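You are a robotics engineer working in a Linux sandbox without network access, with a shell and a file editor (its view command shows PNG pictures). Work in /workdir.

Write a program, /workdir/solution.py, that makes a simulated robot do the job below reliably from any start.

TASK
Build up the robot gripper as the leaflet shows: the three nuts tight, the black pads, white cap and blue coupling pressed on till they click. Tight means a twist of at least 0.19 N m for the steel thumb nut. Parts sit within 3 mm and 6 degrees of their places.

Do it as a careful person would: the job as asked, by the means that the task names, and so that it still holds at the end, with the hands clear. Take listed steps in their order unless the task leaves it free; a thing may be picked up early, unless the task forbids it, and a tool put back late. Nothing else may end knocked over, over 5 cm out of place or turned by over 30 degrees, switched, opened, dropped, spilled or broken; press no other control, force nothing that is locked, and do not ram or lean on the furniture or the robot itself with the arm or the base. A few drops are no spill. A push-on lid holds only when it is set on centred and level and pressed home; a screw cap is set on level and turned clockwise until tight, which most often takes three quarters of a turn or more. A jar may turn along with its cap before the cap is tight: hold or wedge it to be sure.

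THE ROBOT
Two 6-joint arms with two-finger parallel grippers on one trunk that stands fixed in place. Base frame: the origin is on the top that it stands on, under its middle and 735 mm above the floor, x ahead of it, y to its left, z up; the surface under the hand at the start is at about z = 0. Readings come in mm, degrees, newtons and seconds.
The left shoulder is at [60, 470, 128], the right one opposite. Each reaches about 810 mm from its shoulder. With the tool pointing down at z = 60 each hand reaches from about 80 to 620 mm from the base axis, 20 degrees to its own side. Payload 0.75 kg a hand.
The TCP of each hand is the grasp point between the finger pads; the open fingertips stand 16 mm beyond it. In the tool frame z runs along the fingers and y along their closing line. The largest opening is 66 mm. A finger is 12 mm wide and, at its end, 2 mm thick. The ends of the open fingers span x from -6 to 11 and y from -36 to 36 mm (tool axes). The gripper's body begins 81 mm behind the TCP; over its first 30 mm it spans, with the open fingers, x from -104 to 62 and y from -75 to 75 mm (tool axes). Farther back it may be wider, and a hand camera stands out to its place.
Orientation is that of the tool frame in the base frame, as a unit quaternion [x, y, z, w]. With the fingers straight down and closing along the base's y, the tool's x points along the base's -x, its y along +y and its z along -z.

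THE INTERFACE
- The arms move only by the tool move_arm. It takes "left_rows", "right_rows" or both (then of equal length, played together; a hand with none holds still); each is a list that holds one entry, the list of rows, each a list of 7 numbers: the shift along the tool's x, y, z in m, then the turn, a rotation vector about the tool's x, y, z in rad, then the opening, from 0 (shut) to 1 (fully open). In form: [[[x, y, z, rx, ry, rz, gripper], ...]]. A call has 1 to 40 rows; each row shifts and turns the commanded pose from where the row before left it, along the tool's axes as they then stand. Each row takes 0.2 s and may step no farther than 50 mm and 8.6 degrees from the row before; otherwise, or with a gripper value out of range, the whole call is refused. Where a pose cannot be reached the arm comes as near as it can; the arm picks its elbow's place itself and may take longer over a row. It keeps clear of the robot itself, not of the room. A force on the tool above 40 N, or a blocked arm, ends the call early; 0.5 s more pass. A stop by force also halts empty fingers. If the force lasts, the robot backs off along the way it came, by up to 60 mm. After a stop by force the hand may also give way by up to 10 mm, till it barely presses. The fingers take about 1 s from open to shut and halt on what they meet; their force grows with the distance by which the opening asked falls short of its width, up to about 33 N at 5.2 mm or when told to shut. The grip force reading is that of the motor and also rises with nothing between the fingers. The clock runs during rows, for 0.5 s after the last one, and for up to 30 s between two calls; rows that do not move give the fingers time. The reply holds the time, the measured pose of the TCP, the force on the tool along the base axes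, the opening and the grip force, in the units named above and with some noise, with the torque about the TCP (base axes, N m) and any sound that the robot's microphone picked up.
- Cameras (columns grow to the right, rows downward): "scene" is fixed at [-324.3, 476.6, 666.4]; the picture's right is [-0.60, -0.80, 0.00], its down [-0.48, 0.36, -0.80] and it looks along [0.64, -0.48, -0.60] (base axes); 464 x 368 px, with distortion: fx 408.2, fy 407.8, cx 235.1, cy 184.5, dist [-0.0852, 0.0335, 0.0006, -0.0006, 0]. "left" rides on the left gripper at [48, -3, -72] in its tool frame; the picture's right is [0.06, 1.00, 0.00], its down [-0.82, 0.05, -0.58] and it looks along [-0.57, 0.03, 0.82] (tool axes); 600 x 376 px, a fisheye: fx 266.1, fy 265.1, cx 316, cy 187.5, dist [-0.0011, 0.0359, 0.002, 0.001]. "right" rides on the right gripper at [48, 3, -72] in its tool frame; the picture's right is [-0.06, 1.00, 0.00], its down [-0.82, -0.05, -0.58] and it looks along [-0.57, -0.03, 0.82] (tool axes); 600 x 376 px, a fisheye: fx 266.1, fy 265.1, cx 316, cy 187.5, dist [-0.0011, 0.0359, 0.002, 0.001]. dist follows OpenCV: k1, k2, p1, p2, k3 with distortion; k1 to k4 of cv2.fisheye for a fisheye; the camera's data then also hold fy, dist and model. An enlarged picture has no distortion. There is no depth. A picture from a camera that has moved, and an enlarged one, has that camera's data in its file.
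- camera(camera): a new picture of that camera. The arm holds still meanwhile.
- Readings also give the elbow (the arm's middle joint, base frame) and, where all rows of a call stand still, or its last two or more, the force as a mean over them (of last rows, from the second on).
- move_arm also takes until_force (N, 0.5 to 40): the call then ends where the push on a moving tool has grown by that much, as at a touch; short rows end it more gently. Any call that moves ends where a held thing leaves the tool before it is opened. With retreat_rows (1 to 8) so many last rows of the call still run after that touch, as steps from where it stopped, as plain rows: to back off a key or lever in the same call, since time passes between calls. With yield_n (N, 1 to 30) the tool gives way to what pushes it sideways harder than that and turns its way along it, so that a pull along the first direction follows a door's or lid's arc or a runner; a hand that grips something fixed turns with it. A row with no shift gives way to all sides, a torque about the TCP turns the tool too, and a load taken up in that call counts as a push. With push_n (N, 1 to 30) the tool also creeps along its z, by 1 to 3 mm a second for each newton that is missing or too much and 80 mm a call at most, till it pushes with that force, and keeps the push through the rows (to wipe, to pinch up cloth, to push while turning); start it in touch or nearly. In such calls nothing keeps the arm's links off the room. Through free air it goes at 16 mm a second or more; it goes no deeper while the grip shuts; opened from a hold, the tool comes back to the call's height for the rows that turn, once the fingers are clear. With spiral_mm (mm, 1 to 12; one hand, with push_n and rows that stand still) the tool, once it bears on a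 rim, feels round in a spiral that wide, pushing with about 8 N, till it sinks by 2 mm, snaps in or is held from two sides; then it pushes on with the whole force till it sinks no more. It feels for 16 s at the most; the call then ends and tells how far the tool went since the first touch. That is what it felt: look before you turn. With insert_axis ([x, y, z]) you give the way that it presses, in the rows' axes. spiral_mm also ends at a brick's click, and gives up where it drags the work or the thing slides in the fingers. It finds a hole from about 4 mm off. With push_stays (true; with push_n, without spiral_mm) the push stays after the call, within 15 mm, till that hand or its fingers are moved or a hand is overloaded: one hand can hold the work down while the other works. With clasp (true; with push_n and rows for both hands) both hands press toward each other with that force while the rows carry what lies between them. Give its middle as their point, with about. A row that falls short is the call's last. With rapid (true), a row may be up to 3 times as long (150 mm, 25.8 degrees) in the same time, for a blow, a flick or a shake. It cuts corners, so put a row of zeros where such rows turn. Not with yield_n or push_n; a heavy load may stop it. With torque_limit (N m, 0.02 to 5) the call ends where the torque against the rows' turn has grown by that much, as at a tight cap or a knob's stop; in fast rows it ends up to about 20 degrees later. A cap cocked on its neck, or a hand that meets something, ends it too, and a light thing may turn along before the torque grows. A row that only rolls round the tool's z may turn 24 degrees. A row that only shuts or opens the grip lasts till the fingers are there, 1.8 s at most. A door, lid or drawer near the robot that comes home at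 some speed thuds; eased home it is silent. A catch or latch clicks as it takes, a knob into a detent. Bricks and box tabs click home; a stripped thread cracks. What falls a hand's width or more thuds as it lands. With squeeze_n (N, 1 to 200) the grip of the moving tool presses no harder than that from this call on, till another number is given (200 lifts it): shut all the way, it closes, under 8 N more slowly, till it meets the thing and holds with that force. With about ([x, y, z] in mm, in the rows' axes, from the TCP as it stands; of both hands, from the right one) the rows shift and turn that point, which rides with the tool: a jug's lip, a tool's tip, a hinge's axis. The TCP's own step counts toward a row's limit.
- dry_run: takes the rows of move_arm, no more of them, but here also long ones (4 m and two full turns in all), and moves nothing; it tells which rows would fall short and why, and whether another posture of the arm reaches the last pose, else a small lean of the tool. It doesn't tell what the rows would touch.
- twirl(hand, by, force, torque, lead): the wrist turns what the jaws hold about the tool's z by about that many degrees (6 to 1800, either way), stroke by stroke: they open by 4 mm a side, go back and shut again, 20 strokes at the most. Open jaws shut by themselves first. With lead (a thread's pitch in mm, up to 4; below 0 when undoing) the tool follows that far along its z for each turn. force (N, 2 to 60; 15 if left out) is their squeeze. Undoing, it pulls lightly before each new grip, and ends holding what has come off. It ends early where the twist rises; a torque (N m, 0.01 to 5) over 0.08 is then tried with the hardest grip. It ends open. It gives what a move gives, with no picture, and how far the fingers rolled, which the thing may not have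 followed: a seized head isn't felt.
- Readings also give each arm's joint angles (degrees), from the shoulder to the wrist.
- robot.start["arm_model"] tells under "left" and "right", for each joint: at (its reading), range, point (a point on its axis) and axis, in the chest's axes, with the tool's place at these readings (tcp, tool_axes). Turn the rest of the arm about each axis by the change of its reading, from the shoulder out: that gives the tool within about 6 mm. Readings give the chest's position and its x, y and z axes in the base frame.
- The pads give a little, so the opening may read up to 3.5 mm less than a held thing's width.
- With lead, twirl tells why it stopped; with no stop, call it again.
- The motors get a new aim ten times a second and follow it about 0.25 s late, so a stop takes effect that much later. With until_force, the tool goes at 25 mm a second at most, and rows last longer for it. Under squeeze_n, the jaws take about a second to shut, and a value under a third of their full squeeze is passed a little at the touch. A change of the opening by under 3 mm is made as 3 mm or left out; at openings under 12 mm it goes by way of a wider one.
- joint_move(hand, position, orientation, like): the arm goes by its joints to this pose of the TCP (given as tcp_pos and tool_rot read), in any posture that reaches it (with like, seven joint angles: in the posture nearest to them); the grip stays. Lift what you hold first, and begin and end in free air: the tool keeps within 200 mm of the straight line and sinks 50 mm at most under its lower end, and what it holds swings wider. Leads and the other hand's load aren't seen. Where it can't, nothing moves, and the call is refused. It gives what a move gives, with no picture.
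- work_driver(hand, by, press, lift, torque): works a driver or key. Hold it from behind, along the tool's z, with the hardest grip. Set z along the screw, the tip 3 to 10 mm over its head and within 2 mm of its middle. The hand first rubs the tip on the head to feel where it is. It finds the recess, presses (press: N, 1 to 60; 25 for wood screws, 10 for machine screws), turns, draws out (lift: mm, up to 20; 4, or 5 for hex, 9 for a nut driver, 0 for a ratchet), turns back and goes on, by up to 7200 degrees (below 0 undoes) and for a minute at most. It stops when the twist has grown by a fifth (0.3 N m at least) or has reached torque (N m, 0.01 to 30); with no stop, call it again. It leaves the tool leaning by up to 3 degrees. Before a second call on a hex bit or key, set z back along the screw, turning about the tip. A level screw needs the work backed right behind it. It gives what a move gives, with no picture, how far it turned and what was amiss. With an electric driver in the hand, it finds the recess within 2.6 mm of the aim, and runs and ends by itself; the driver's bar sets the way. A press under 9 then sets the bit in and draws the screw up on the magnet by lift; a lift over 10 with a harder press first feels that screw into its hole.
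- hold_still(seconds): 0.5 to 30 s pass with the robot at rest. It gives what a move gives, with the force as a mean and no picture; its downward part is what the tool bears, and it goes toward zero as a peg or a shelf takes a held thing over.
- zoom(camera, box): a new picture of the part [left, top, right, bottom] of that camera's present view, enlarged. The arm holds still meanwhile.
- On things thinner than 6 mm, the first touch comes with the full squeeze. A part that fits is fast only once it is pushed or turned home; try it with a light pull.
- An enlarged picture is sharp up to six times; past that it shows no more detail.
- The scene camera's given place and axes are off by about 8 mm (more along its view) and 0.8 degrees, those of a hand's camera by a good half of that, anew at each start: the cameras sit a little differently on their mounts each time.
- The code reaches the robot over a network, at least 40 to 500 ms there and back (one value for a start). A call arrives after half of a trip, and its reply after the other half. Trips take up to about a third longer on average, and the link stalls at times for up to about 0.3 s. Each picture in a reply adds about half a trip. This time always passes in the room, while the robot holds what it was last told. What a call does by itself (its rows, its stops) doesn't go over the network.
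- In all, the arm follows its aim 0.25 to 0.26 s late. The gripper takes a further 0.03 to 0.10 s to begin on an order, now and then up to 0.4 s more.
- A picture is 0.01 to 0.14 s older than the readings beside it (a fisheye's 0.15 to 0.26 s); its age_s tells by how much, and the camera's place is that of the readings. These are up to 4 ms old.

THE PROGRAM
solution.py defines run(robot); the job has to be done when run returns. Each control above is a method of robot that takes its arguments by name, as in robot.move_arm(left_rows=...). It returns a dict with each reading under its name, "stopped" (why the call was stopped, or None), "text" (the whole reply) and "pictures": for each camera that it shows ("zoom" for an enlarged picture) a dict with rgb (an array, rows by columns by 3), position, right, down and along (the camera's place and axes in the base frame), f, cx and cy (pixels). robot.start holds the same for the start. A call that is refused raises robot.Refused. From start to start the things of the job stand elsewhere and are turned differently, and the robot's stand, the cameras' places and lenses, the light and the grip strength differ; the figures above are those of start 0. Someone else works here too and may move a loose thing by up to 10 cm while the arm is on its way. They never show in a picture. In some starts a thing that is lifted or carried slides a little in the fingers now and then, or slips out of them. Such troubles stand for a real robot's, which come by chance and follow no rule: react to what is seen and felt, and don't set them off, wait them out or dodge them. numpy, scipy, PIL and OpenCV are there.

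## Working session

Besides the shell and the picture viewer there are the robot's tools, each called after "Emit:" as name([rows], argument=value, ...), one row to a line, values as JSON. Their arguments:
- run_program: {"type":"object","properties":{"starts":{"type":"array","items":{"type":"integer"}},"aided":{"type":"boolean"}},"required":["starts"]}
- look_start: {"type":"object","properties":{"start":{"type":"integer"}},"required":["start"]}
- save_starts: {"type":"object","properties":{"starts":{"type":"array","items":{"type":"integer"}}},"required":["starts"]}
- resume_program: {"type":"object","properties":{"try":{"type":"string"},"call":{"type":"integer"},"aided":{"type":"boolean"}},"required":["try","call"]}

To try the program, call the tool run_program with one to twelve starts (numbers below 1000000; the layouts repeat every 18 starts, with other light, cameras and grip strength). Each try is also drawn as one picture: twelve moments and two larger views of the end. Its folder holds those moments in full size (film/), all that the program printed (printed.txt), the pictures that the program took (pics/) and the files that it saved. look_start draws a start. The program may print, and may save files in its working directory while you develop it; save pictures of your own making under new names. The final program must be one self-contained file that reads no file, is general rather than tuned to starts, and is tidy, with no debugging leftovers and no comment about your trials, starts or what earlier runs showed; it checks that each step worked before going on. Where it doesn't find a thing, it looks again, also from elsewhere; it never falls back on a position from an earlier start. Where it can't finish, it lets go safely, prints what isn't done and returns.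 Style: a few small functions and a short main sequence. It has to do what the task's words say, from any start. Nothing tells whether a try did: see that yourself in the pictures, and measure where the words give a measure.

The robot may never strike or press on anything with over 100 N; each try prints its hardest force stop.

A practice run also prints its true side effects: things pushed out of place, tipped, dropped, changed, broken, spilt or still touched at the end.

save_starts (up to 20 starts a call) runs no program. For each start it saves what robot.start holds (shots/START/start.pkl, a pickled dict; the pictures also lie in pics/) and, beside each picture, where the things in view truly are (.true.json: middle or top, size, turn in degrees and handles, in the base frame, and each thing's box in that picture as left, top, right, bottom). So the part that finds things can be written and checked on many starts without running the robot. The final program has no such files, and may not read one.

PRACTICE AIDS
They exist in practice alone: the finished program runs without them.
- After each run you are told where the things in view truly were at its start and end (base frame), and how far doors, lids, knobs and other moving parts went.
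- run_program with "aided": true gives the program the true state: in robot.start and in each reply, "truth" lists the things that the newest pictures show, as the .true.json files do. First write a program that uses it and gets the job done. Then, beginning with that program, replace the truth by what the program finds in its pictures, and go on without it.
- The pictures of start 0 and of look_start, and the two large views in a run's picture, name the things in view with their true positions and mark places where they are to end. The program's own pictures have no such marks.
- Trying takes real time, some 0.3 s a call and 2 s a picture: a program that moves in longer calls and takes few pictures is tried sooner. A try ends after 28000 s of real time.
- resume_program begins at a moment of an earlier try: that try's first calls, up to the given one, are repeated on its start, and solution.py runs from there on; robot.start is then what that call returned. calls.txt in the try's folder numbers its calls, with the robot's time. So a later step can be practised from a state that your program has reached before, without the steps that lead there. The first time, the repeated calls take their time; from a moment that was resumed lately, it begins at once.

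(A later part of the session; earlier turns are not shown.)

```bash
cd /workdir; python3 - <<'E'
import cv2,glob,numpy as np
t=[]
for s in (132,133,136):
    im=cv2.imread(sorted(glob.glob(f'runs/048_start{s}/film/*'))[-1]); h,w=im.shape[:2]
    c=im[int(.38*h):int(.66*h),int(.33*w):int(.58*w)]; c=cv2.resize(c,(460,410),interpolation=cv2.INTER_CUBIC); cv2.putText(c,str(s),(4,22),0,0.8,(0,255,255),2); t.append(c)
cv2.imwrite('v/a.png',np.hstack(t))
E
cmp solution.py final_b.py && echo "solution.py is the tested file"
```

```text
solution.py is the tested file
```

View /workdir/v/a.png

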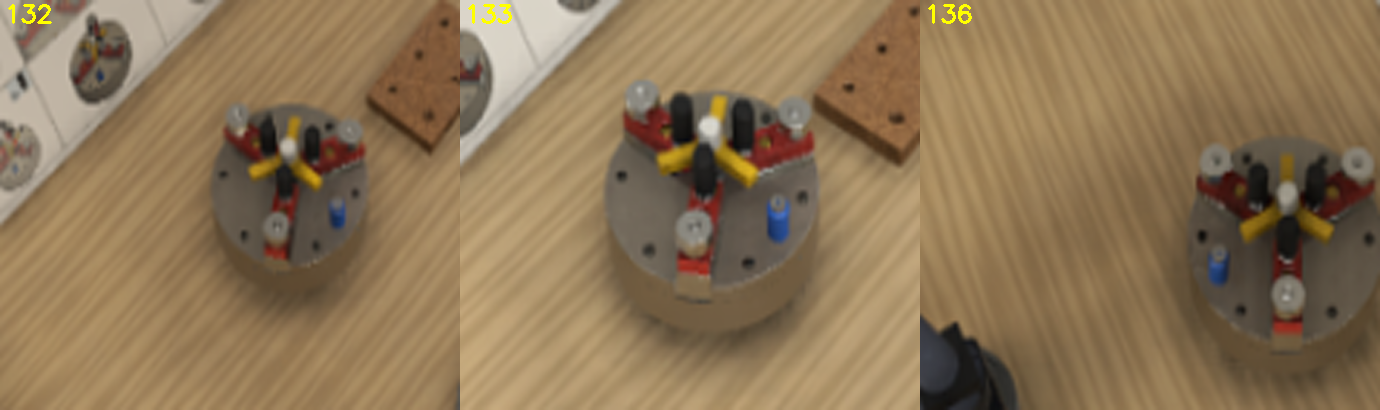

